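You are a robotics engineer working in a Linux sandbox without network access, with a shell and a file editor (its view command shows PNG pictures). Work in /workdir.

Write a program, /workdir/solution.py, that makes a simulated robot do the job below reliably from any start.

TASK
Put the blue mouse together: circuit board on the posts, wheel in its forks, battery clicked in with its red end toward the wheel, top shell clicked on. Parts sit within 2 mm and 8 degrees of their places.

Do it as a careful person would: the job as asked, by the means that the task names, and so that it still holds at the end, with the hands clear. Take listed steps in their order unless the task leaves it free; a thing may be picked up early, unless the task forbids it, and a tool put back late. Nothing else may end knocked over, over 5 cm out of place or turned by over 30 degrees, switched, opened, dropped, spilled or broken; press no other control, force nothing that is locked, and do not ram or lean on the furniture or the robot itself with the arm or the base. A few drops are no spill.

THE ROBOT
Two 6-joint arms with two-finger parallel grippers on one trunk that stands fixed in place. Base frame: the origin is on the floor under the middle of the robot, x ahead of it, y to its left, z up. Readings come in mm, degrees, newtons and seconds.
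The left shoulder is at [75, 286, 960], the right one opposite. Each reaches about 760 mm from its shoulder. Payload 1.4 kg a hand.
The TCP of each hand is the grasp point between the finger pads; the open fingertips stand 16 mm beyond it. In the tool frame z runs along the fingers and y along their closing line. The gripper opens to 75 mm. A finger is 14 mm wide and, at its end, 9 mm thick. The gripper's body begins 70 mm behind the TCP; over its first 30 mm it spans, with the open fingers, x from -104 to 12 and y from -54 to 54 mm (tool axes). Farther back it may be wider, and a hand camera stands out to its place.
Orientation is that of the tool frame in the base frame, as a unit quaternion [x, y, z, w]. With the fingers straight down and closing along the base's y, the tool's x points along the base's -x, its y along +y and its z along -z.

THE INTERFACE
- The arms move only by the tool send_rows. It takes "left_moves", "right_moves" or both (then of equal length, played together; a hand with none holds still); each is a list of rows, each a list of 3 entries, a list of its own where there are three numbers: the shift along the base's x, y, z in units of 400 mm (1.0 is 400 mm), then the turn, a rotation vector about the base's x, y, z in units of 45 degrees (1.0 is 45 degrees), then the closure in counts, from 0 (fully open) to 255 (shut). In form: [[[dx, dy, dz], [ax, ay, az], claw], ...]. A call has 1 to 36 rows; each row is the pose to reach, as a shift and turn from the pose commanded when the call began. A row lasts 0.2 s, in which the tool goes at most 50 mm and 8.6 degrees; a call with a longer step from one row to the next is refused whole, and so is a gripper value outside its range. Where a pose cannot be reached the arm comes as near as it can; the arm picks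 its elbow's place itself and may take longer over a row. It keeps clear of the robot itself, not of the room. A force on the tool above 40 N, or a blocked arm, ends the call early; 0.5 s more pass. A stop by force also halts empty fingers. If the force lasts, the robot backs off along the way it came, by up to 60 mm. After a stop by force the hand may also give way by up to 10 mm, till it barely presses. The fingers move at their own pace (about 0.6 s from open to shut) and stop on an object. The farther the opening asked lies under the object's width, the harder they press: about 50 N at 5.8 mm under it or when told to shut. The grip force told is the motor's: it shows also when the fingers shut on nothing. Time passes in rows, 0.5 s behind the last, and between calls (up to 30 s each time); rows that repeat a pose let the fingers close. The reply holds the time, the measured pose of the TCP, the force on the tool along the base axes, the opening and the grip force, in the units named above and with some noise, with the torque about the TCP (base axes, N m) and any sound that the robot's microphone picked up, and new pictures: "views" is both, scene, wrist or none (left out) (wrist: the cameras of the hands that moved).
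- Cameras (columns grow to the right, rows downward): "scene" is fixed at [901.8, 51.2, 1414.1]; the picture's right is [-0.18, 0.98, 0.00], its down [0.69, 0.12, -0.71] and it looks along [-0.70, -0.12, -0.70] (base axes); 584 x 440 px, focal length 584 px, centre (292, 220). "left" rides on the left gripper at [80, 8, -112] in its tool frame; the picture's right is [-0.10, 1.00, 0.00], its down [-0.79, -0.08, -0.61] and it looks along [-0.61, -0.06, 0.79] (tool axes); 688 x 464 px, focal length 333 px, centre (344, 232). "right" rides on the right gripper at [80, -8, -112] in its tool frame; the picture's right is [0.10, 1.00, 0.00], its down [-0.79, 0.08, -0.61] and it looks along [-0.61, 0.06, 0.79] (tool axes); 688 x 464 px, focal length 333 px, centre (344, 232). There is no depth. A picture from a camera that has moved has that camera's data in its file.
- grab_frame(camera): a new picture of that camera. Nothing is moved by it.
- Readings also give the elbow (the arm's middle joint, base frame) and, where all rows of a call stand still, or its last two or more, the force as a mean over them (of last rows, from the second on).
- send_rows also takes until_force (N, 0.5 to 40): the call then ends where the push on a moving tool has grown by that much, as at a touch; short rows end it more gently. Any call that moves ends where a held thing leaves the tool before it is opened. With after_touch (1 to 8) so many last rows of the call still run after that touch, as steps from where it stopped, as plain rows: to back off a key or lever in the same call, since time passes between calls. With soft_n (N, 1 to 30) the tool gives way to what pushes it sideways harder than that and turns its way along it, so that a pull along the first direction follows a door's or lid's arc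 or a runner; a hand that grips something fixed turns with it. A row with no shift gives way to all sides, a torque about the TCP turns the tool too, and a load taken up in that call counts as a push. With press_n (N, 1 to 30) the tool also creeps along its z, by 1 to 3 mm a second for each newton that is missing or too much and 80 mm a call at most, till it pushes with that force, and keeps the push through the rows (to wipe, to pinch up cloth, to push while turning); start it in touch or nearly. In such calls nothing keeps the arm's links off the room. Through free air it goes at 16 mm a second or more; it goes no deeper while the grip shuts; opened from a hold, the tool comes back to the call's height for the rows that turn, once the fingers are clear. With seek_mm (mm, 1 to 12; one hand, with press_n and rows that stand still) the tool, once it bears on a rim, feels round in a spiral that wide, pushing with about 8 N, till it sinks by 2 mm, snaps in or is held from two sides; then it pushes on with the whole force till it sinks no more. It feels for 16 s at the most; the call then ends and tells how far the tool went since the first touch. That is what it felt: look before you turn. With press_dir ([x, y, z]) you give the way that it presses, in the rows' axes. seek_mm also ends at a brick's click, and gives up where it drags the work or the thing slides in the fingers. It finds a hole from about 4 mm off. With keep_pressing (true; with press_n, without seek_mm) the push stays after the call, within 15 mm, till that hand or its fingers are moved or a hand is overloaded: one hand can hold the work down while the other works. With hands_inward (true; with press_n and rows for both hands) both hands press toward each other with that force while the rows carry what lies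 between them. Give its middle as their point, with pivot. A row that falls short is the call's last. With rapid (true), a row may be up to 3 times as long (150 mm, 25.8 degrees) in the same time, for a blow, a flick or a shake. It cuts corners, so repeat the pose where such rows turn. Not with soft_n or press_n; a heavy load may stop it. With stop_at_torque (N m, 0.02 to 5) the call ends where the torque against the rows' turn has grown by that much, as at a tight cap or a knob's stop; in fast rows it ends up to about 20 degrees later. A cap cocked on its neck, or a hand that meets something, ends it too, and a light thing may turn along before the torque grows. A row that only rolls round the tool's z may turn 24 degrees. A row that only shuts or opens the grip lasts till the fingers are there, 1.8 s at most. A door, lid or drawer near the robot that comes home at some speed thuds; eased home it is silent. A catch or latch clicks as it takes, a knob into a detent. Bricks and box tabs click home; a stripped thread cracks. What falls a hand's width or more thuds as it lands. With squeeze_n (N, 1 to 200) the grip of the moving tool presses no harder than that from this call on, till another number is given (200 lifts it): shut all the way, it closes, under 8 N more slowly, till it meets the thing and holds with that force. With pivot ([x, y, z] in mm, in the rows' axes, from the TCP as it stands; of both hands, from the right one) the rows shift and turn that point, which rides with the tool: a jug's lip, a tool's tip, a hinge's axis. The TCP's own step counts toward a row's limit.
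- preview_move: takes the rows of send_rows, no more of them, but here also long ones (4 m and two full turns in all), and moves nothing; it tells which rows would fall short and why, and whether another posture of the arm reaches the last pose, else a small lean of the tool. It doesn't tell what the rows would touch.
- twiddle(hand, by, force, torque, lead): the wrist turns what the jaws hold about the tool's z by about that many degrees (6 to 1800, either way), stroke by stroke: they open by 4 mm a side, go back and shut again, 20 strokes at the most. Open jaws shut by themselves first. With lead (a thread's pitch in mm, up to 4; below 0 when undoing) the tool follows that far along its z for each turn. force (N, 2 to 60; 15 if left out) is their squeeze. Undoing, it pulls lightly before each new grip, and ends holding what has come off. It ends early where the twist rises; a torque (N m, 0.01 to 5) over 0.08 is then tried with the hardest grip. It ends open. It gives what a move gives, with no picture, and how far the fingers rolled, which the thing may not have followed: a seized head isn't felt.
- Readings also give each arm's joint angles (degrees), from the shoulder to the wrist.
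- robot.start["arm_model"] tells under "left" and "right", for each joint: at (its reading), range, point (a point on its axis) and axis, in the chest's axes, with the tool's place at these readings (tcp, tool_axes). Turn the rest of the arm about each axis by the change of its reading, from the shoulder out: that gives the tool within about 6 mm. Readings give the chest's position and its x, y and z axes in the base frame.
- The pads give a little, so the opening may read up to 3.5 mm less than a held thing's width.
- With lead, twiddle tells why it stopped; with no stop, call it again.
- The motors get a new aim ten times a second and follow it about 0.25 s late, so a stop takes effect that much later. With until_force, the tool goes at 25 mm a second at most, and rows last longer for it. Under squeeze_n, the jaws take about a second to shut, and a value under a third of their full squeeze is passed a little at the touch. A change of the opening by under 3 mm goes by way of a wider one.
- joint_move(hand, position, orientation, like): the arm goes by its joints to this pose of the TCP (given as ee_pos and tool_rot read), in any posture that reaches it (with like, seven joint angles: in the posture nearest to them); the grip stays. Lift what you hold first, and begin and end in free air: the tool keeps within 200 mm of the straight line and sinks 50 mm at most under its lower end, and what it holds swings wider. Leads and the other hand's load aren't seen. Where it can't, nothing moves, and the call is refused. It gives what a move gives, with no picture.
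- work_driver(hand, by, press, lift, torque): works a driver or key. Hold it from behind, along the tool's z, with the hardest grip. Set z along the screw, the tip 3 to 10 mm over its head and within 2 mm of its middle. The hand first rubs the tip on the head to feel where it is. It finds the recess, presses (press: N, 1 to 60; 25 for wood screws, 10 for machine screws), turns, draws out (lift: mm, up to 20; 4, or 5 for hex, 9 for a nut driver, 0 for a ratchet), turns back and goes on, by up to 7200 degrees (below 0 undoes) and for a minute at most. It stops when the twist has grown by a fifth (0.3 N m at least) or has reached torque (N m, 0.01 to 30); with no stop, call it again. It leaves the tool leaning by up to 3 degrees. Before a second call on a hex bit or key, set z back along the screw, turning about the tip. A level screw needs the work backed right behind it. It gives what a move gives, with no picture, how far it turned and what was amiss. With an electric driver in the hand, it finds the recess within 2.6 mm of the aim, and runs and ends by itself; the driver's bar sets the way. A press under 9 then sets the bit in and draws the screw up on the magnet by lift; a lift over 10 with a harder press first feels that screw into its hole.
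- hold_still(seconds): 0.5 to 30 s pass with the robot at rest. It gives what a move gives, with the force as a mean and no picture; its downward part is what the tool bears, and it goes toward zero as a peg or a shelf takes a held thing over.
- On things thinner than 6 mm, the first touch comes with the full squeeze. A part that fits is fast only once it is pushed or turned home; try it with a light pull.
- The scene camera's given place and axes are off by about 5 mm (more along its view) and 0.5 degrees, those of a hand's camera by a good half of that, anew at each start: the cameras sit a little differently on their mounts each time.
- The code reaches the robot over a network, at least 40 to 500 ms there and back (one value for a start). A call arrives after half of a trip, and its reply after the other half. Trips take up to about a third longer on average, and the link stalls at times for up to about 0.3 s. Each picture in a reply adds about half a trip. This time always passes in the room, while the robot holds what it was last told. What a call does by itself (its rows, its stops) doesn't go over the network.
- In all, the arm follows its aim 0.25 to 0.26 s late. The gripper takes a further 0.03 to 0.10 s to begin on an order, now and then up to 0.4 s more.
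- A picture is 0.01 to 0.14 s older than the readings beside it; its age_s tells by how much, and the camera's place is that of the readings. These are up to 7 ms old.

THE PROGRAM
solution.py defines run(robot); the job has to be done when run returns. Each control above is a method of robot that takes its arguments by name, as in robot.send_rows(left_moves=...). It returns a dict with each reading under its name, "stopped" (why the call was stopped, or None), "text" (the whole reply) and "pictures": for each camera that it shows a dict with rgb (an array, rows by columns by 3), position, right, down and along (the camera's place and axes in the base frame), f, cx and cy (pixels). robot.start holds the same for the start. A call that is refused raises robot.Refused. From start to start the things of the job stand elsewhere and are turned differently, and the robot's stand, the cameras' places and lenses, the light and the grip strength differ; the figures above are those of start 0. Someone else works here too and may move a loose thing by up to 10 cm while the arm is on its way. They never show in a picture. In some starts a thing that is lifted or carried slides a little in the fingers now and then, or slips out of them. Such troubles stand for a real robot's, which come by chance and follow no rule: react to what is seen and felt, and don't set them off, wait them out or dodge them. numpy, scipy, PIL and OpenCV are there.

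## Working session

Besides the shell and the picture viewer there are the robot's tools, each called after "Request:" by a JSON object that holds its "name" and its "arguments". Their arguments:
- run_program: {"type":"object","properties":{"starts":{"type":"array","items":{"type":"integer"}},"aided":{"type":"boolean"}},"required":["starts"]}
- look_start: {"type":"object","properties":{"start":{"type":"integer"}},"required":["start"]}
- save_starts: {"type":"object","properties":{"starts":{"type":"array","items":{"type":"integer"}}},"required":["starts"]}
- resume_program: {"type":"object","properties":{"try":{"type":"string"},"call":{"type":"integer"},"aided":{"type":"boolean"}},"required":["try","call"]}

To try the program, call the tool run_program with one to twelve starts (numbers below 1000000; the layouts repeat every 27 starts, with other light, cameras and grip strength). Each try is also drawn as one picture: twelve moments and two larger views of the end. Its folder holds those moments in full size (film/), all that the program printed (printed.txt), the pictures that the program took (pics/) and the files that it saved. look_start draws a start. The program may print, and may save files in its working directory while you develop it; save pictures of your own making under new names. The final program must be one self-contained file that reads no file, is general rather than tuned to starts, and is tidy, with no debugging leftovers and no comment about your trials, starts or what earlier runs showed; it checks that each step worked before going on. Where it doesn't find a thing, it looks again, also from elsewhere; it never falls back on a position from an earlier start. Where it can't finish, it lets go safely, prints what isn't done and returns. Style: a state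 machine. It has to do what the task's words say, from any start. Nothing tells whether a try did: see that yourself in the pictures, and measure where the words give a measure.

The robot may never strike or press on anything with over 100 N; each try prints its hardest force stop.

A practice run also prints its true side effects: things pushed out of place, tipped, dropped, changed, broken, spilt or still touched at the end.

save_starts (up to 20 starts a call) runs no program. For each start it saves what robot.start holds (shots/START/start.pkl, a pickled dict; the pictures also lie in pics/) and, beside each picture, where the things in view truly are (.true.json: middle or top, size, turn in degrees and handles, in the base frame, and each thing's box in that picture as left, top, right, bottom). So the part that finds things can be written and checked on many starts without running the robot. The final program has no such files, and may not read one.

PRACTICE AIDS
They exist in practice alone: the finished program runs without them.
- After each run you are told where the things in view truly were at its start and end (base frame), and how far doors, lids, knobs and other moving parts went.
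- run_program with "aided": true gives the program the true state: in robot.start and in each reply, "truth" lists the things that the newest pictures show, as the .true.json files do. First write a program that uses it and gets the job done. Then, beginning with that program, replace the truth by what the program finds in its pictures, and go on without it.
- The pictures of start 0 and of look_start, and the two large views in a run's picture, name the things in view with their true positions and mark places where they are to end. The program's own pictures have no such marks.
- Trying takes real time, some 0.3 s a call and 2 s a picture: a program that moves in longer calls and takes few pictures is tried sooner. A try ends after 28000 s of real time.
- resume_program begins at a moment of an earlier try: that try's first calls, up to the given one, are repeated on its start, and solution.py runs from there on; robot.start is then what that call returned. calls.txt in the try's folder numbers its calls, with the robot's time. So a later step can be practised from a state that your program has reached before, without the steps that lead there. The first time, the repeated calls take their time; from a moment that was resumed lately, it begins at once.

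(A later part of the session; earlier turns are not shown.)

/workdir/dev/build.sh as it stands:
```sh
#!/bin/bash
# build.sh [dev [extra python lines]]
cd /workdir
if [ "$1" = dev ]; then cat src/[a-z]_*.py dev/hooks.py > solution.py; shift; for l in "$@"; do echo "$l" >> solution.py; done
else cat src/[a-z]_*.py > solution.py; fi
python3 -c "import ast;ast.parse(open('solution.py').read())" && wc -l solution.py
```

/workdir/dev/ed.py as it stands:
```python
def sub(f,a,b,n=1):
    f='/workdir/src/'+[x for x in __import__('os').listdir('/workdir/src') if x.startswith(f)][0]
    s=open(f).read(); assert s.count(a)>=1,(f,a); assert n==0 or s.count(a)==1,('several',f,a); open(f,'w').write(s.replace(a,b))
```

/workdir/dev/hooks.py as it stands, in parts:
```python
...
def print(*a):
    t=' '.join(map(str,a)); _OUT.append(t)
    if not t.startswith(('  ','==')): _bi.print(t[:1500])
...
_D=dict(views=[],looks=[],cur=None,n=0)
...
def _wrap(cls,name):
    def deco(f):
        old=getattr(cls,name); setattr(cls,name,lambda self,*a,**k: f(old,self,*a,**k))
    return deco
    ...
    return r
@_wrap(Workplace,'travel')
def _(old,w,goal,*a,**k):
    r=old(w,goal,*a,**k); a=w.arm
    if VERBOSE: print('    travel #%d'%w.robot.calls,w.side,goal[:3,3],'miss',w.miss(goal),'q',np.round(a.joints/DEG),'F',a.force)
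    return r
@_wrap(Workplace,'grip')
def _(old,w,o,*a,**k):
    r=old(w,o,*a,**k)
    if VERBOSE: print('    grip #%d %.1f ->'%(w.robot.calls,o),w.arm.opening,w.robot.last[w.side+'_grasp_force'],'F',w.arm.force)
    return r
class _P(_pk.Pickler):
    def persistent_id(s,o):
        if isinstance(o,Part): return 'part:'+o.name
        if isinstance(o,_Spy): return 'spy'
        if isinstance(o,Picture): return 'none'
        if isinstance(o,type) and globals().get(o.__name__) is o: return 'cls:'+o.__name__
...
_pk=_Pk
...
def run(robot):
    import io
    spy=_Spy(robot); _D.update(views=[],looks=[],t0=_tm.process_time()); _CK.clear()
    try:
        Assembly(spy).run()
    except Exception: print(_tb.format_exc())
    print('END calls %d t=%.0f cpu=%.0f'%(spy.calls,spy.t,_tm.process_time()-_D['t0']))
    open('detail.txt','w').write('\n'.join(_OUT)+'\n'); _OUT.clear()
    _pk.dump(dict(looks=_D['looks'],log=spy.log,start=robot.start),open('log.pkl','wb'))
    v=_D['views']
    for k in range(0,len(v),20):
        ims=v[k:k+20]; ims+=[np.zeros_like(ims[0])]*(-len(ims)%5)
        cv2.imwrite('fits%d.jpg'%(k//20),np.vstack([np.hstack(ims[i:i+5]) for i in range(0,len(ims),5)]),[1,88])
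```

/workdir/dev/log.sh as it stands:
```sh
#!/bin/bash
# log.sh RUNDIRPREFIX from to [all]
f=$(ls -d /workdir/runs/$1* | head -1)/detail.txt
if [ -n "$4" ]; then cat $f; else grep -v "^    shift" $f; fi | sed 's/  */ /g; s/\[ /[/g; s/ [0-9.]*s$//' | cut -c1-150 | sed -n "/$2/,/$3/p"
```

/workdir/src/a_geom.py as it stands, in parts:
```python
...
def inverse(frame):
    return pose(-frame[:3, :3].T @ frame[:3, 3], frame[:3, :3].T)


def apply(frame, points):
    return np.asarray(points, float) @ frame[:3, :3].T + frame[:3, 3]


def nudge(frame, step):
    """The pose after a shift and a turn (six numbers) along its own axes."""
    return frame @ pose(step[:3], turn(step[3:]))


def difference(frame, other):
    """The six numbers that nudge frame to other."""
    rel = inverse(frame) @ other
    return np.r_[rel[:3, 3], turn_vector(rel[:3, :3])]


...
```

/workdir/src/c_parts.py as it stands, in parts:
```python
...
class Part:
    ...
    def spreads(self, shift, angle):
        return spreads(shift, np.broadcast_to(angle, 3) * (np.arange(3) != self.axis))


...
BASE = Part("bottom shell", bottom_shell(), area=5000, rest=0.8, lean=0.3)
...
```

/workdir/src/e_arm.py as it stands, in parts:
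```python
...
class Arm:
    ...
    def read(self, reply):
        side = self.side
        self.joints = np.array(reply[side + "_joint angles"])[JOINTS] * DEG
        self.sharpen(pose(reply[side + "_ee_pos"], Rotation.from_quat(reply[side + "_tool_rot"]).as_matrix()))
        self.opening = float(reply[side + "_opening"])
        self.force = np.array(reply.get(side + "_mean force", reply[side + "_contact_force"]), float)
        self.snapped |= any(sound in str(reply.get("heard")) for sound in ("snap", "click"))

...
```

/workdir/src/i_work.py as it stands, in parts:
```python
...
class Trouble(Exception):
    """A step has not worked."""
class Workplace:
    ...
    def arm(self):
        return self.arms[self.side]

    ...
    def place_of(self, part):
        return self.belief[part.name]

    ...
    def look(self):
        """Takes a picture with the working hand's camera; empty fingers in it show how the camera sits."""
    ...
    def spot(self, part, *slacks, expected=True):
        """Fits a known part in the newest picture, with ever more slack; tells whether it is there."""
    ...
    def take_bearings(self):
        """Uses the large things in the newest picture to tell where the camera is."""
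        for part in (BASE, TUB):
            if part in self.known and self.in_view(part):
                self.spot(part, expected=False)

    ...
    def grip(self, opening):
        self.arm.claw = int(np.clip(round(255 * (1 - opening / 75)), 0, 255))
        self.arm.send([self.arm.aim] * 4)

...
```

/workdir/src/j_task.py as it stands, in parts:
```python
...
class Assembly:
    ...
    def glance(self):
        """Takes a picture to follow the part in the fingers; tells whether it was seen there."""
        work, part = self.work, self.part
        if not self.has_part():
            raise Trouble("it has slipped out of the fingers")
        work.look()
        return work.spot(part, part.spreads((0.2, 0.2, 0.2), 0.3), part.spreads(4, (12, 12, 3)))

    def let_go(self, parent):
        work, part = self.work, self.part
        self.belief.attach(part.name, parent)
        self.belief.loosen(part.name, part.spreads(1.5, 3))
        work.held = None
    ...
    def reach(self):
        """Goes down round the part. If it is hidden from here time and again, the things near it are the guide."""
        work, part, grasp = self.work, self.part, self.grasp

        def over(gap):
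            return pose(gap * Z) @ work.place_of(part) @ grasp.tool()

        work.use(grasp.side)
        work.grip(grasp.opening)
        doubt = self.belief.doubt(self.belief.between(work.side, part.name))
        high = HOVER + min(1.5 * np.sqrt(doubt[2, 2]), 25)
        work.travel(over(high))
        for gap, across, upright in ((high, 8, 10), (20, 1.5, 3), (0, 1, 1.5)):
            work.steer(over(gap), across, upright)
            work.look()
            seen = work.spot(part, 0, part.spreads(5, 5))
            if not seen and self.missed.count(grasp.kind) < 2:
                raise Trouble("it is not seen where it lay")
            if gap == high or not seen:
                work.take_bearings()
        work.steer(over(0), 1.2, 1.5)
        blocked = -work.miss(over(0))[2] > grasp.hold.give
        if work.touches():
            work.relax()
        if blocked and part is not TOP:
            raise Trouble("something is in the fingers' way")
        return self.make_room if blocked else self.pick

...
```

```bash
cd /workdir/dev && ./log.sh 026_start47 '== survey' '== carry batt' | grep -v "exert\|grip\|recognise" | awk '/== (survey|find|reach|inspect)/{p=1} /== (pick|align|carry|insert|release|choose|plan)/{p=0} p' | cut -c1-120 | grep -v "^ circuit\|^ wheel" | tail -42
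```

```text
 look #7 left camera fingers *0.75 s0.4 d0.0 n259
== reach circuit board #7 t=17 cpu=9 ('left', (0, 6, 10.8), 0, -1, -10, 0, '')
 travel #9 left [338.3 153.4 836.7] miss [0.2 -0.5 -0.5] q [34. 27. 104. 52. 89. -45.] F [-0.8 1.1 0.4]
 look #10 left camera fingers *0.89 s0.6 d0.1 n251
 tub of screws ok *0.44 s1.6 d2.7 n520 [490.2 192.1 756.3]
 look #13 left camera fingers *0.92 s0.3 d0.1 n250
 look #17 left camera fingers *0.82 s0.3 d0.1 n251
== inspect circuit board #42 t=71 cpu=14
 look #43 left camera fingers *0.87 s1.2 d0.6 n255
 bottom shell ok *0.72 s0.8 d0.5 n679 [400.2 16.5 765.6]
== find wheel #43 t=71 cpu=14
 travel #44 left [370.9 91.8 878.7] miss [-1.9 0.8 2.6] q [33. 36. 81. 61. 88. 0.] F [2.1 -1.6 0. ]
 look #45 left camera fingers *0.83 s1.1 d0.5 n255
 bottom shell ok *0.74 s0.9 d0.9 n846 [400.1 16.2 765.3]
 tub of screws ok *0.46 s3.8 d5.6 n594 [488.4 191.5 761.1]
 battery ok *0.86 s0.7 d0.5 n58 [71.5 22.5 -2.5 0.2 0.2 0.3]
== reach wheel #45 t=75 cpu=16 ('left', (0, 0, 6), 0, -1, 0, 0, '')
 travel #47 left [373.4 87.6 846.1] miss [1.5 -0.6 2.7] q [27. 32. 95. 51. 88. 72.] F [1.4 -0.9 -0.3]
 look #48 left camera fingers *0.89 s0.3 d0.1 n250
 bottom shell ok *0.80 s2.1 d1.0 n1244 [398.7 14.3 765.2]
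 tub of screws ok *0.62 s2.4 d2.5 n97 [487.7 190.9 762.8]
 look #51 left camera fingers *0.88 s0.2 d0.0 n249
 look #54 left camera fingers *0.77 s0.2 d0.0 n249
== inspect wheel #81 t=126 cpu=20
 look #82 left camera fingers *0.96 s1.2 d0.5 n261
 bottom shell ok *0.70 s0.9 d0.7 n1044 [395.5 14.4 765.4]
== find battery #82 t=126 cpu=21
 travel #83 left [430.2 -1.5 866.1] miss [-1. -1.5 4.1] q [38. 41. 75. 41. 88. -1.] F [2.4 -1.8 0. ]
 look #84 left camera fingers 0.60 s0.8 d0.4 n262
 battery ok *0.81 s0.6 d0.6 n87 [75.6 20.2 -2.5 -0.7 0.3 -0.4]
 bottom shell ok *0.71 s2.3 d3.9 n1171 [395.1 14.3 765.7]
 top shell ok *0.97 s0.6 d0.7 n227 [135. -0.3 -9. -0.2 0.9 -0.2]
== reach battery #84 t=131 cpu=23 ('right', (0, 0, -3.2), 0, -1, -5, 0, '')
 travel #85 left [250. 310. 980.] miss [-1.7 1.5 0.4] q [-2. -7. 111. 73. 88. -3.] F [1.1 -0.3 0.9]
 travel #87 right [444. -38.7 855.3] miss [-2.6 -1.5 -5.6] q [35. 55. 50. 69. 89. -10.] F [0.2 0.4 0.6]
 look #88 right camera fingers *0.88 s2.1 d6.3 n245
 battery ok *0.73 s2.0 d14.6 n122 [72.2 22.3 -3.1 -3.8 0.3 -3.2]
 bottom shell NO 0.76 s6.0 d5.7 n1150 [396.5 14.9 765.8]
 look #92 right camera fingers *0.76 s0.5 d0.2 n246
 battery ok 0.70 s5.1 d8.3 n150 | *0.71 s1.6 d8.3 n150 [77.4 27. -1. -5. 0.4 -3.2]
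 look #96 right camera fingers *0.66 s0.3 d0.0 n245
 battery ok *0.68 s2.6 d3.7 n161 [77.6 27.3 -2.7 -5.4 0.4 -3.3]
```

```bash
cd /workdir/dev && python3 - <<'E'
from ed import sub
sub('j','''            work.look()
            seen = work.spot(part, 0, part.spreads(5, 5))
            if not seen and self.missed.count(grasp.kind) < 2:
                raise Trouble("it is not seen where it lay")
            if gap == high or not seen:
                work.take_bearings()
''','''            work.look()
            if gap == high or again:
                work.take_bearings()
            if not work.spot(part, 0, part.spreads(5, 5)) and not again:
                raise Trouble("it is not seen where it lay")
''')
sub('j','''        work, part, grasp = self.work, self.part, self.grasp

        def over''','''        work, part, grasp = self.work, self.part, self.grasp
        again = self.missed.count(grasp.kind) > 1

        def over''')
s=open('hooks.py').read()
if 'DROP' not in s:
    s=s.replace('''class _P(_pk.Pickler):''','''DROP=()
@_wrap(Workplace,'travel')
def _(old,w,goal,*a,**k):
    if w.held and w.held.name in DROP and w.held.name not in _D.setdefault('dropped',[]) and _D['cur']=='carry':
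        _D['dropped'].append(w.held.name)
        rng=np.random.default_rng(int(abs(w.robot.start['left_ee_pos'][0])*10)+len(w.held.name)); f=rng.uniform(0,1)
        step=difference(w.tool,goal); mid=nudge(w.tool,np.r_[f*step[:3],f*step[3:]]); old(w,mid)
        w.grip(w.arm.opening+rng.uniform(4,8)); w.grip(0)
        print('DROPPED',w.held.name,'f=%.2f'%f,apply(inverse(w.place_of(BASE)),w.place_of(w.held)[:3,3]),w.arm.opening)
        raise Trouble('dropped on purpose')
    return old(w,goal,*a,**k)
class _P(_pk.Pickler):''').replace("_D.update(views=[],looks=[],","_D.update(views=[],looks=[],dropped=[],")
    open('hooks.py','w').write(s)
E
./build.sh dev "DROP=('circuit board','wheel','battery','top shell')" "PATIENCE=5"
```

```text
1980 solution.py
```

Request:
{"name": "run_program", "arguments": {"starts": [54,57,59,62,64,66]}}

```text
start 54: the program ran to its end; ended at 435 s after 185 calls; force stops 0; side effects: none; picture: runs/027_start54/film.png
truly, at the start (base frame, mm): mouse circuit board middle [544.0, -49.0, 776.0], turned 112.0 degrees; orange scroll wheel middle [350.0, 53.0, 777.0], turned -45.0 degrees; mouse battery middle [425.0, -72.0, 771.0], turned -45.0 degrees; blue top shell middle [470.0, -117.0, 778.0], turned -45.0 degrees; mouse bottom shell middle [375.0, -21.0, 772.0], turned -45.0 degrees; shallow service tray middle [378.0, -25.0, 770.0], turned -45.0 degrees; yellow screwdriver middle [271.0, 269.0, 766.0], turned 129.0 degrees; screw tub middle [464.0, 156.0, 787.0], turned -45.0 degrees; 6 mm case screw middle [462.0, 186.0, 767.0], turned 125.0 degrees; 6 mm case screw middle [473.0, 171.0, 772.0], turned 114.0 degrees; 8 mm case screw middle [479.0, 164.0, 770.0], turned -88.0 degrees; 8 mm case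 screw middle [484.0, 160.0, 770.0], turned -50.0 degrees; 6 mm case screw middle [452.0, 209.0, 767.0], turned 36.0 degrees; smartphone middle [351.0, 289.0, 764.0], turned -55.0 degrees; 6 mm case screw middle [470.0, 190.0, 767.0], turned 36.0 degrees; 8 mm case screw middle [487.0, 167.0, 772.0], turned 159.0 degrees
truly, at the end (base frame, mm): mouse circuit board middle [393.0, 2.0, 779.0], turned -46.0 degrees; orange scroll wheel middle [372.0, 32.0, 772.0], turned -51.0 degrees; mouse battery middle [425.0, -72.0, 771.0], turned -45.0 degrees; blue top shell middle [470.0, -117.0, 778.0], turned -45.0 degrees; green screwdriver middle [262.0, 421.0, 771.0], turned 43.0 degrees; yellow screwdriver middle [271.0, 269.0, 766.0], turned 129.0 degrees; smartphone middle [351.0, 289.0, 764.0], turned -55.0 degrees; eraser middle [354.0, 379.0, 764.0], turned -43.0 degrees; keyboard receiver middle [180.0, 512.0, 789.0], turned 138.0 degrees; monitor plug middle [243.0, 500.0, 767.0], turned 34.0 degrees; wired mouse middle [426.0, 381.0, 779.0], turned -57.0 degrees; keypad phone middle [376.0, 443.0, 766.0], turned -58.0 degrees; memory stick middle [503.0, 309.0, 823.0], turned -130.0 degrees; 6 mm case screw middle [418.0, 177.0, 767.0], turned 114.0 degrees; memory stick middle [515.0, 311.0, 820.0], turned 51.0 degrees; 6 mm case screw middle [431.0, 177.0, 767.0], turned 51.0 degrees
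truly, parts that move: bench drawer slides from 0 (shut) to 300 (open) mm: 0 at the start, 0 to 0 on the way, 0 at the end
DROPPED circuit board f=0.78 [-26.5  -7.   41.9] 0.3
Setback with the circuit board: dropped on purpose.
DROPPED wheel f=0.35 [-44.9  34.1  48.6] 0.0
Setback with the wheel: dropped on purpose.
Setback with the wheel: the wheel was not found.
Setback with the wheel: something is in the fingers' way.
Setback with the wheel: something is in the fingers' way.
Setback with the wheel: the wheel was not found.
Setback with the wheel: the wheel was not found.
Not done: wheel, battery, top shell.
END calls 185 t=435 cpu=136

start 57: the program ran to its end; ended at 346 s after 122 calls; force stops 0; side effects: none; picture: runs/027_start57/film.png
truly, at the start (base frame, mm): mouse circuit board middle [303.0, 67.0, 778.0], turned 133.0 degrees; orange scroll wheel middle [421.0, 124.0, 777.0], turned -45.0 degrees; mouse battery middle [496.0, -1.0, 771.0], turned -45.0 degrees; blue top shell middle [541.0, -46.0, 778.0], turned -45.0 degrees; yellow screwdriver middle [342.0, 340.0, 766.0], turned 129.0 degrees; mouse bottom shell middle [445.0, 50.0, 772.0], turned -45.0 degrees; shallow service tray middle [449.0, 46.0, 770.0], turned -45.0 degrees; 8 mm case screw middle [488.0, 228.0, 769.0], turned -135.0 degrees; 6 mm case screw middle [500.0, 206.0, 767.0], turned -145.0 degrees; 6 mm case screw middle [488.0, 247.0, 767.0], turned 114.0 degrees; 6 mm case screw middle [503.0, 223.0, 767.0], turned -123.0 degrees; 8 mm case screw middle [513.0, 189.0, 767.0], turned 60.0 degrees; 8 mm case screw middle [517.0, 194.0, 767.0], turned -108.0 degrees; 8 mm case screw middle [515.0, 204.0, 768.0], turned 166.0 degrees; 8 mm case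 screw middle [517.0, 215.0, 772.0], turned 153.0 degrees; 6 mm case screw middle [501.0, 248.0, 767.0], turned 51.0 degrees
truly, at the end (base frame, mm): mouse circuit board middle [461.0, 70.0, 779.0], turned -45.0 degrees; orange scroll wheel middle [441.0, 103.0, 772.0], turned 145.0 degrees; mouse battery middle [496.0, -1.0, 771.0], turned -45.0 degrees; blue top shell middle [541.0, -45.0, 778.0], turned -45.0 degrees; yellow screwdriver middle [342.0, 340.0, 766.0], turned 129.0 degrees; green screwdriver middle [333.0, 492.0, 771.0], turned 43.0 degrees; smartphone middle [422.0, 360.0, 764.0], turned -55.0 degrees; 6 mm case screw middle [488.0, 247.0, 767.0], turned 114.0 degrees; 8 mm case screw middle [488.0, 228.0, 769.0], turned -135.0 degrees; 6 mm case screw middle [497.0, 238.0, 767.0], turned 163.0 degrees; 6 mm case screw middle [501.0, 248.0, 767.0], turned 51.0 degrees; 6 mm case screw middle [503.0, 223.0, 767.0], turned -123.0 degrees; 6 mm case screw middle [504.0, 233.0, 768.0], turned 48.0 degrees; 6 mm case screw middle [509.0, 235.0, 767.0], turned 2.0 degrees; 6 mm case screw middle [516.0, 253.0, 767.0], turned -83.0 degrees; 6 mm case screw middle [500.0, 206.0, 767.0], turned -145.0 degrees
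truly, parts that move: bench drawer slides from 0 (shut) to 300 (open) mm: 0 at the start, 0 to 0 on the way, 0 at the end
DROPPED circuit board f=0.56 [-37.8 -22.5  45.7] 0.0
Setback with the circuit board: dropped on purpose.
Setback with the circuit board: the circuit board was not found.
DROPPED wheel f=0.82 [-12.8  36.4  61.6] 0.1
Setback with the wheel: dropped on purpose.
Setback with the wheel: there is no way to grasp it.
Setback with the wheel: there is no way to grasp it.
Setback with the wheel: there is no way to grasp it.
Setback with the wheel: there is no way to grasp it.
Setback with the wheel: there is no way to grasp it.
Not done: wheel, battery, top shell.
END calls 122 t=346 cpu=125

start 59: the program ran to its end; ended at 429 s after 184 calls; force stops 0; side effects: none; picture: runs/027_start59/film.png
truly, at the start (base frame, mm): mouse circuit board middle [235.0, 189.0, 769.0], turned 88.0 degrees; orange scroll wheel middle [315.0, 89.0, 777.0], turned -45.0 degrees; mouse battery middle [390.0, -36.0, 771.0], turned -45.0 degrees; blue top shell middle [435.0, -81.0, 778.0], turned -45.0 degrees; mouse bottom shell middle [339.0, 14.0, 772.0], turned -45.0 degrees; shallow service tray middle [343.0, 11.0, 770.0], turned -45.0 degrees; 8 mm case screw middle [382.0, 193.0, 769.0], turned -135.0 degrees; yellow screwdriver middle [236.0, 304.0, 766.0], turned 129.0 degrees; 6 mm case screw middle [391.0, 202.0, 767.0], turned 163.0 degrees; 6 mm case screw middle [397.0, 187.0, 767.0], turned -123.0 degrees; 8 mm case screw middle [411.0, 180.0, 772.0], turned 153.0 degrees; 6 mm case screw middle [398.0, 198.0, 768.0], turned 48.0 degrees; 6 mm case screw middle [400.0, 181.0, 767.0], turned 129.0 degrees; screw tub middle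 [428.0, 191.0, 787.0], turned -45.0 degrees; 8 mm case screw middle [411.0, 158.0, 767.0], turned -108.0 degrees; 8 mm case screw middle [407.0, 153.0, 767.0], turned 60.0 degrees
truly, at the end (base frame, mm): mouse circuit board middle [356.0, 39.0, 779.0], turned -45.0 degrees; orange scroll wheel middle [345.0, 73.0, 773.0], turned -62.0 degrees; mouse battery middle [390.0, -37.0, 771.0], turned -45.0 degrees; blue top shell middle [435.0, -81.0, 778.0], turned -45.0 degrees; yellow screwdriver middle [236.0, 304.0, 766.0], turned 129.0 degrees; smartphone middle [316.0, 325.0, 764.0], turned -55.0 degrees; green screwdriver middle [227.0, 457.0, 771.0], turned 43.0 degrees; eraser middle [318.0, 414.0, 764.0], turned -43.0 degrees; memory stick middle [468.0, 345.0, 823.0], turned -130.0 degrees; wired mouse middle [391.0, 417.0, 779.0], turned -57.0 degrees; 6 mm case screw middle [391.0, 202.0, 767.0], turned 163.0 degrees; 6 mm case screw middle [398.0, 198.0, 768.0], turned 48.0 degrees; 6 mm case screw middle [403.0, 199.0, 767.0], turned 2.0 degrees; 6 mm case screw middle [397.0, 187.0, 767.0], turned -123.0 degrees; memory stick middle [480.0, 346.0, 820.0], turned 51.0 degrees; memory stick middle [483.0, 361.0, 817.0], turned -124.0 degrees
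truly, parts that move: bench drawer slides from 0 (shut) to 300 (open) mm: 0 at the start, 0 to 0 on the way, 0 at the end
DROPPED circuit board f=0.49 [-97.3  39.3  38.2] 0.1
Setback with the circuit board: dropped on purpose.
Setback with the circuit board: the arm fell short of a pose.
DROPPED wheel f=0.34 [-48.2  36.3  51.8] 0.0
Setback with the wheel: dropped on purpose.
Setback with the wheel: something is in the fingers' way.
Setback with the wheel: the wheel was not found.
Setback with the wheel: something is in the fingers' way.
Setback with the wheel: the wheel was not found.
Setback with the wheel: the wheel was not found.
Not done: wheel, battery, top shell.
END calls 184 t=429 cpu=131

start 62: the program ran to its end; ended at 400 s after 173 calls; force stops 0; side effects: none; picture: runs/027_start62/film.png
truly, at the start (base frame, mm): mouse circuit board middle [362.0, -86.0, 769.0], turned -36.0 degrees; orange scroll wheel middle [386.0, 89.0, 777.0], turned -45.0 degrees; mouse battery middle [461.0, -36.0, 771.0], turned -45.0 degrees; blue top shell middle [506.0, -81.0, 778.0], turned -45.0 degrees; mouse bottom shell middle [410.0, 14.0, 772.0], turned -45.0 degrees; shallow service tray middle [414.0, 11.0, 770.0], turned -45.0 degrees; yellow screwdriver middle [307.0, 304.0, 766.0], turned 129.0 degrees; 6 mm case screw middle [469.0, 198.0, 768.0], turned 48.0 degrees; 8 mm case screw middle [491.0, 176.0, 773.0], turned -108.0 degrees; 6 mm case screw middle [466.0, 212.0, 767.0], turned 51.0 degrees; screw tub middle [499.0, 191.0, 787.0], turned -45.0 degrees; 6 mm case screw middle [487.0, 192.0, 767.0], turned 164.0 degrees; 6 mm case screw middle [485.0, 204.0, 767.0], turned 91.0 degrees; 8 mm case screw middle [491.0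, 187.0, 770.0], turned 55.0 degrees; 6 mm case screw middle [481.0, 217.0, 767.0], turned -83.0 degrees; 8 mm case screw middle [502.0, 186.0, 773.0], turned 155.0 degrees
truly, at the end (base frame, mm): mouse circuit board middle [429.0, 32.0, 779.0], turned -45.0 degrees; orange scroll wheel middle [351.0, 26.0, 772.0], turned 100.0 degrees; mouse battery middle [461.0, -36.0, 771.0], turned -45.0 degrees; blue top shell middle [505.0, -81.0, 778.0], turned -45.0 degrees; yellow screwdriver middle [307.0, 304.0, 766.0], turned 129.0 degrees; green screwdriver middle [297.0, 457.0, 771.0], turned 43.0 degrees; smartphone middle [387.0, 325.0, 764.0], turned -55.0 degrees; eraser middle [389.0, 415.0, 764.0], turned -43.0 degrees; wired mouse middle [462.0, 417.0, 779.0], turned -57.0 degrees; keyboard receiver middle [216.0, 548.0, 789.0], turned 138.0 degrees; monitor plug middle [278.0, 535.0, 767.0], turned 34.0 degrees; keypad phone middle [411.0, 478.0, 766.0], turned -58.0 degrees; memory stick middle [538.0, 345.0, 823.0], turned -130.0 degrees; screw tub middle [499.0, 191.0, 787.0], turned -45.0 degrees; memory stick middle [551.0, 346.0, 820.0], turned 51.0 degrees; memory stick middle [553.0, 361.0, 817.0], turned -124.0 degrees
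truly, parts that move: bench drawer slides from 0 (shut) to 300 (open) mm: 0 at the start, 0 to 0 on the way, 0 at the end
DROPPED circuit board f=0.14 [ 30.3 -86.9  23.5] 0.0
Setback with the circuit board: dropped on purpose.
Setback with the circuit board: it has stopped 6 mm above its seat.
DROPPED wheel f=0.85 [-10.2  34.5  62.8] 0.2
Setback with the wheel: dropped on purpose.
Setback with the wheel: the wheel was not found.
Setback with the wheel: there is no way to grasp it.
Setback with the wheel: the wheel was not found.
Setback with the wheel: there is no way to grasp it.
Setback with the wheel: there is no way to grasp it.
Not done: wheel, battery, top shell.
END calls 173 t=400 cpu=117

start 64: the program ran to its end; ended at 337 s after 150 calls; force stops 0; side effects: none; picture: runs/027_start64/film.png
truly, at the start (base frame, mm): mouse circuit board middle [360.0, 66.0, 775.0], turned -50.0 degrees; orange scroll wheel middle [421.0, 195.0, 777.0], turned -45.0 degrees; mouse battery middle [496.0, 70.0, 771.0], turned -45.0 degrees; blue top shell middle [541.0, 25.0, 778.0], turned -45.0 degrees; mouse bottom shell middle [445.0, 120.0, 772.0], turned -45.0 degrees; shallow service tray middle [449.0, 117.0, 770.0], turned -45.0 degrees; 8 mm case screw middle [488.0, 299.0, 769.0], turned -135.0 degrees; 6 mm case screw middle [500.0, 277.0, 767.0], turned -145.0 degrees; yellow screwdriver middle [342.0, 410.0, 766.0], turned 129.0 degrees; 8 mm case screw middle [513.0, 259.0, 767.0], turned 60.0 degrees; 6 mm case screw middle [503.0, 293.0, 767.0], turned -123.0 degrees; 6 mm case screw middle [489.0, 318.0, 767.0], turned 114.0 degrees; 8 mm case screw middle [517.0, 264.0, 767.0], turned -108.0 degrees; 8 mm case screw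 middle [515.0, 275.0, 768.0], turned 166.0 degrees; 8 mm case screw middle [517.0, 286.0, 772.0], turned 153.0 degrees; 8 mm case screw middle [526.0, 281.0, 773.0], turned -108.0 degrees
truly, at the end (base frame, mm): mouse circuit board middle [469.0, 137.0, 779.0], turned -45.0 degrees; orange scroll wheel middle [437.0, 183.0, 776.0], turned 135.0 degrees; mouse battery middle [501.0, 66.0, 771.0], turned -45.0 degrees; blue top shell middle [544.0, 22.0, 778.0], turned -45.0 degrees; yellow screwdriver middle [342.0, 410.0, 766.0], turned 129.0 degrees; green screwdriver middle [333.0, 563.0, 771.0], turned 43.0 degrees; smartphone middle [422.0, 431.0, 764.0], turned -55.0 degrees; 6 mm case screw middle [489.0, 318.0, 767.0], turned 114.0 degrees; 8 mm case screw middle [488.0, 299.0, 769.0], turned -135.0 degrees; 6 mm case screw middle [503.0, 293.0, 767.0], turned -123.0 degrees; 6 mm case screw middle [501.0, 318.0, 767.0], turned 51.0 degrees; 6 mm case screw middle [500.0, 277.0, 767.0], turned -145.0 degrees; 6 mm case screw middle [509.0, 305.0, 767.0], turned 2.0 degrees; 8 mm case screw middle [517.0, 286.0, 772.0], turned 153.0 degrees; 6 mm case screw middle [516.0, 323.0, 767.0], turned -83.0 degrees; 8 mm case screw middle [515.0, 275.0, 768.0], turned 166.0 degrees
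truly, parts that move: bench drawer slides from 0 (shut) to 300 (open) mm: 0 at the start, 0 to 0 on the way, 0 at the end
DROPPED circuit board f=0.59 [-11.  -20.7  42.4] 0.0
Setback with the circuit board: dropped on purpose.
DROPPED wheel f=0.83 [-9.5 35.5 62.5] 0.0
Setback with the wheel: dropped on purpose.
Setback with the wheel: something is in the fingers' way.
Setback with the wheel: something is in the fingers' way.
Setback with the wheel: something is in the fingers' way.
Setback with the wheel: something is in the fingers' way.
Setback with the wheel: something is in the fingers' way.
Not done: wheel, battery, top shell.
END calls 150 t=337 cpu=68

start 66: the program ran to its end; ended at 482 s after 202 calls; force stops 0; side effects: none; picture: runs/027_start66/film.png
truly, at the start (base frame, mm): mouse circuit board middle [420.0, -148.0, 769.0], turned -89.0 degrees; orange scroll wheel middle [421.0, 53.0, 777.0], turned -45.0 degrees; mouse battery middle [496.0, -72.0, 771.0], turned -45.0 degrees; blue top shell middle [541.0, -117.0, 778.0], turned -45.0 degrees; mouse bottom shell middle [445.0, -21.0, 772.0], turned -45.0 degrees; yellow screwdriver middle [342.0, 269.0, 766.0], turned 129.0 degrees; shallow service tray middle [449.0, -25.0, 770.0], turned -45.0 degrees; 8 mm case screw middle [488.0, 157.0, 769.0], turned -135.0 degrees; 6 mm case screw middle [500.0, 136.0, 767.0], turned -145.0 degrees; 6 mm case screw middle [489.0, 177.0, 767.0], turned 114.0 degrees; 6 mm case screw middle [497.0, 167.0, 767.0], turned 163.0 degrees; 6 mm case screw middle [503.0, 152.0, 767.0], turned -123.0 degrees; 8 mm case screw middle [513.0, 118.0, 767.0], turned 60.0 degrees; 6 mm case screw middle [506.0, 145.0, 767.0], turned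 129.0 degrees; 8 mm case screw middle [517.0, 123.0, 767.0], turned -108.0 degrees; 8 mm case screw middle [515.0, 133.0, 768.0], turned 166.0 degrees
truly, at the end (base frame, mm): mouse circuit board middle [462.0, 1.0, 779.0], turned -47.0 degrees; orange scroll wheel middle [447.0, 39.0, 772.0], turned 122.0 degrees; mouse battery middle [496.0, -72.0, 771.0], turned -45.0 degrees; blue top shell middle [541.0, -116.0, 778.0], turned -45.0 degrees; green screwdriver middle [333.0, 421.0, 771.0], turned 43.0 degrees; yellow screwdriver middle [342.0, 269.0, 766.0], turned 129.0 degrees; smartphone middle [422.0, 289.0, 764.0], turned -55.0 degrees; 6 mm case screw middle [489.0, 177.0, 767.0], turned 114.0 degrees; 8 mm case screw middle [488.0, 157.0, 769.0], turned -135.0 degrees; 6 mm case screw middle [497.0, 167.0, 767.0], turned 163.0 degrees; 6 mm case screw middle [501.0, 177.0, 767.0], turned 51.0 degrees; 6 mm case screw middle [523.0, 209.0, 767.0], turned 36.0 degrees; 6 mm case screw middle [516.0, 182.0, 767.0], turned -83.0 degrees; 6 mm case screw middle [504.0, 162.0, 768.0], turned 48.0 degrees; 6 mm case screw middle [509.0, 164.0, 767.0], turned 2.0 degrees; 6 mm case screw middle [503.0, 152.0, 767.0], turned -123.0 degrees
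truly, parts that move: bench drawer slides from 0 (shut) to 300 (open) mm: 0 at the start, 0 to 0 on the way, 0 at the end
DROPPED circuit board f=0.78 [16.2 -3.2 47.8] 0.0
Setback with the circuit board: dropped on purpose.
Setback with the circuit board: it has stopped 6 mm above its seat.
DROPPED wheel f=0.54 [-30.9  35.5  54.6] 0.1
Setback with the wheel: dropped on purpose.
Setback with the wheel: the wheel was not found.
Setback with the wheel: the wheel was not found.
Setback with the wheel: there is no way to grasp it.
Setback with the wheel: the wheel was not found.
Setback with the wheel: the wheel was not found.
Not done: wheel, battery, top shell.
END calls 202 t=482 cpu=154
```

```bash
cd /workdir; ls; wc -l src/*; cat dev/build.sh; cat dev/hooks.py
```

```text
dev
pics
runs
shots
solution.py
src
start0
view
   79 src/a_geom.py
  117 src/b_mesh.py
  178 src/c_parts.py
  248 src/d_vision.py
  129 src/e_arm.py
  132 src/f_belief.py
  128 src/g_sight.py
  142 src/h_plan.py
  309 src/i_work.py
  381 src/j_task.py
 1843 total
#!/bin/bash
# build.sh [dev [extra python lines]]
cd /workdir
if [ "$1" = dev ]; then cat src/[a-z]_*.py dev/hooks.py > solution.py; shift; for l in "$@"; do echo "$l" >> solution.py; done
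else cat src/[a-z]_*.py > solution.py; fi
python3 -c "import ast;ast.parse(open('solution.py').read())" && wc -l solution.py


# ================= development hooks
import pickle as _pk, time as _tm, os as _os, traceback as _tb, re as _re
np.set_printoptions(precision=1, suppress=True, linewidth=170)
RESUME = None
import builtins as _bi
_OUT=[]
def print(*a):
    t=' '.join(map(str,a)); _OUT.append(t)
    if not t.startswith(('  ','==')): _bi.print(t[:1500])
VERBOSE = 1
class _Spy:
    def __init__(s, robot): s._r=robot; s.start=robot.start; s.Refused=robot.Refused; s.calls=0; s.log=[]; s.t=0; s.truth=None
    def __getstate__(s): return dict(calls=s.calls,t=s.t)
    def __setstate__(s,d): s.__dict__.update(d)
    def __getattr__(s, name):
        if name.startswith('_'): raise AttributeError(name)
        def call(**k):
            s.calls+=1; r=getattr(s._r,name)(**k); s.t=r.get('time_s',s.t); s.last=r
            if r.get('truth'): s.truth=r['truth']
            s.log.append((s.calls,name,k,{a:b for a,b in r.items() if a!='pictures'}))
            extra=[l for l in r['text'].split('\n') if l.strip() and not _re.match(r'(time_s|left_|right_|chest|left joints allow|right joints allow)',l) and name!='grab_frame' and not l.startswith('stops so far')]
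            if extra: print('      #%d'%s.calls,' / '.join(extra)[:400])
            return r
        return call
_D=dict(views=[],looks=[],cur=None,n=0)
def _overlay(pic,model,frame,others,txt,ok):
    c=pic.project(apply(frame,(model.points.min(0)+model.points.max(0))/2)); s=float(np.clip(230/(model.length*pic.focal/max(frame[2,3],50)),1.2,4)); box=np.array([330,280])
    lo=c-box/2/s; im0=(255*(pic.rgb[:,:,::-1]/255.)**.75).astype(np.uint8)
    im=cv2.warpAffine(im0,np.array([[s,0,-lo[0]*s],[0,s,-lo[1]*s]]),(330,280),flags=cv2.INTER_CUBIC)
    e=Edges(pic,model,frame,others,spacing=2.5)
    if len(e):
        e.scan(3); w=e.match(np.zeros(len(e)),1.2)[1]
        for u,ww in zip((e.pixels-lo)*s,w): cv2.circle(im,tuple(np.round(u*8).astype(int)),6,(0,255,0) if ww>0.2 else (0,0,255),-1,cv2.LINE_AA,3)
    cv2.putText(im,txt,(3,14),0,0.45,(0,0,0),3); cv2.putText(im,txt,(3,14),0,0.45,(0,255,255) if ok else (0,0,255),1)
    _D['views'].append(im)
def _wrap(cls,name):
    def deco(f):
        old=getattr(cls,name); setattr(cls,name,lambda self,*a,**k: f(old,self,*a,**k))
    return deco
_S=[]
@_wrap(Sighting,'__init__')
def _(old,s,*a,**k): old(s,*a,**k); s.taken=False; _S.append(s)
@_wrap(Sighting,'accept')
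def _(old,s): old(s); s.taken=True
def _say(s): return '%s%.2f s%.1f d%.1f n%d'%('*' if s.taken else '',s.score,s.surprise,np.linalg.norm(s.fit.frame[:3,3]-s.guess[:3,3]),s.fit.count)
@_wrap(Workplace,'look')
def _(old,w,*a,**k):
    _S.clear(); old(w,*a,**k); _D['n']=w.robot.calls
    raw=w.robot.last['pictures'][w.camera.split()[0]]
    _D['looks'].append(dict(call=w.robot.calls,state=_D['cur'],camera=w.camera,raw=raw,belief=_pk.dumps((w.belief,[p.name for p in w.known])),seated=[p.name for p in w.seated]))
    if VERBOSE: print('    look #%d %s'%(w.robot.calls,w.camera),*['fingers '+_say(s) for s in _S])
@_wrap(Workplace,'spot')
def _(old,w,part,*a,**k):
    _S.clear(); t=_tm.process_time(); ok=old(w,part,*a,**k)
    s=next((s for s in _S if s.taken),None) or max(_S,key=lambda s:s.score)
    rel=difference(pose(part.seat),w.belief.between(BASE.name,part.name).frame)*[1,1,1,57.3,57.3,57.3] if part.seat and BASE in w.known else w.place_of(part)[:3,3]
    if VERBOSE: print('      %-13s'%part.name,'ok ' if ok else 'NO ',' | '.join(map(_say,_S)),rel,'%.1fs'%(_tm.process_time()-t))
    _overlay(w.picture,s.model,s.fit.frame,s.others,'#%d %s %s'%(_D['n'],_D['cur'],_say(s)),ok)
    return ok
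_recognise=recognise
def recognise(picture,camera,part,model,place,lean,others=()):
    t=_tm.process_time(); f=_recognise(picture,camera,part,model,place,lean,others)
    if VERBOSE: print('      recognise',part.name,place,'%.2f n%d'%(f.score,f.count),(camera@f.frame)[:3,3],'%.1fs'%(_tm.process_time()-t))
    _overlay(picture,model,f.frame,others,'#%d recog %.2f'%(_D['n'],f.score),f.score>SURE)
    return f
@_wrap(Workplace,'shift')
def _(old,w,goal,*a,**k):
    before=w.tool; m=w.miss(goal); r=old(w,goal,*a,**k); a=w.arm
    if VERBOSE: print('    shift #%d'%w.robot.calls,'asked',m,'went',apply(w.tool,FINGERTIP)-apply(before,FINGERTIP),'twist %.1f'%(np.linalg.norm(difference(w.tool,goal)[3:])/DEG),'lead',a.lead(),'F',a.force,'op',a.opening)
    return r
@_wrap(Arm,'exert')
def _(old,a,f,p):
    before=a.forward(a.joints)[0]; r=old(a,f,p)
    if VERBOSE: print('    exert #%d %.0f'%(a.robot.calls,np.linalg.norm(f)),'went',apply(a.forward(a.joints)[0],FINGERTIP)-apply(before,FINGERTIP),'lead',a.lead(),'F',a.force,'op',a.opening,'gap %.1f'%-_D['m'].work.miss(_D['m'].tool_for(0))[2] if _D['m'].work.held and _D['m'].tries<len(NUDGES) else '')
    return r
@_wrap(Workplace,'travel')
def _(old,w,goal,*a,**k):
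    r=old(w,goal,*a,**k); a=w.arm
    if VERBOSE: print('    travel #%d'%w.robot.calls,w.side,goal[:3,3],'miss',w.miss(goal),'q',np.round(a.joints/DEG),'F',a.force)
    return r
@_wrap(Workplace,'grip')
def _(old,w,o,*a,**k):
    r=old(w,o,*a,**k)
    if VERBOSE: print('    grip #%d %.1f ->'%(w.robot.calls,o),w.arm.opening,w.robot.last[w.side+'_grasp_force'],'F',w.arm.force)
    return r
DROP=()
@_wrap(Workplace,'travel')
def _(old,w,goal,*a,**k):
    if w.held and w.held.name in DROP and w.held.name not in _D.setdefault('dropped',[]) and _D['cur']=='carry':
        _D['dropped'].append(w.held.name)
        rng=np.random.default_rng(int(abs(w.robot.start['left_ee_pos'][0])*10)+len(w.held.name)); f=rng.uniform(0,1)
        step=difference(w.tool,goal); mid=nudge(w.tool,np.r_[f*step[:3],f*step[3:]]); old(w,mid)
        w.grip(w.arm.opening+rng.uniform(4,8)); w.grip(0)
        print('DROPPED',w.held.name,'f=%.2f'%f,apply(inverse(w.place_of(BASE)),w.place_of(w.held)[:3,3]),w.arm.opening)
        raise Trouble('dropped on purpose')
    return old(w,goal,*a,**k)
class _P(_pk.Pickler):
    def persistent_id(s,o):
        if isinstance(o,Part): return 'part:'+o.name
        if isinstance(o,_Spy): return 'spy'
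        if isinstance(o,Picture): return 'none'
        if isinstance(o,type) and globals().get(o.__name__) is o: return 'cls:'+o.__name__
class _U(_pk.Unpickler):
    def persistent_load(s,k):
        if k=='spy': return s.spy
        if k=='none': return None
        if k.startswith('cls:'): return globals()[k[4:]]
        return next(p for p in globals().values() if isinstance(p,Part) and 'part:'+p.name==k)
def _dump(o):
    import io; b=io.BytesIO(); _P(b).dump(o); return b.getvalue()
class _Pk:
    dumps=staticmethod(_dump); dump=staticmethod(_pk.dump); load=staticmethod(_pk.load)
_pk=_Pk
_CK={}
@_wrap(Assembly,'step')
def _(old,m,state):
    spy=m.work.robot; _D['cur']=state.__name__; _D['m']=m
    print('== %s %s  #%d t=%.0f cpu=%.0f'%(state.__name__,m.part.name if m.part else '',spy.calls,spy.t,_tm.process_time()-_D['t0']),
          *([(m.grasp.side,m.grasp.hold.point,m.grasp.hold.across,m.grasp.facing,m.grasp.pitch,m.grasp.lean,'stopover' if m.stopover is not None else '')] if state.__name__=='reach' else []))
    return old(m,state)
def run(robot):
    import io
    spy=_Spy(robot); _D.update(views=[],looks=[],dropped=[],t0=_tm.process_time()); _CK.clear()
    try:
        Assembly(spy).run()
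    except Exception: print(_tb.format_exc())
    print('END calls %d t=%.0f cpu=%.0f'%(spy.calls,spy.t,_tm.process_time()-_D['t0']))
    open('detail.txt','w').write('\n'.join(_OUT)+'\n'); _OUT.clear()
    _pk.dump(dict(looks=_D['looks'],log=spy.log,start=robot.start),open('log.pkl','wb'))
    v=_D['views']
    for k in range(0,len(v),20):
        ims=v[k:k+20]; ims+=[np.zeros_like(ims[0])]*(-len(ims)%5)
        cv2.imwrite('fits%d.jpg'%(k//20),np.vstack([np.hstack(ims[i:i+5]) for i in range(0,len(ims),5)]),[1,88])
```

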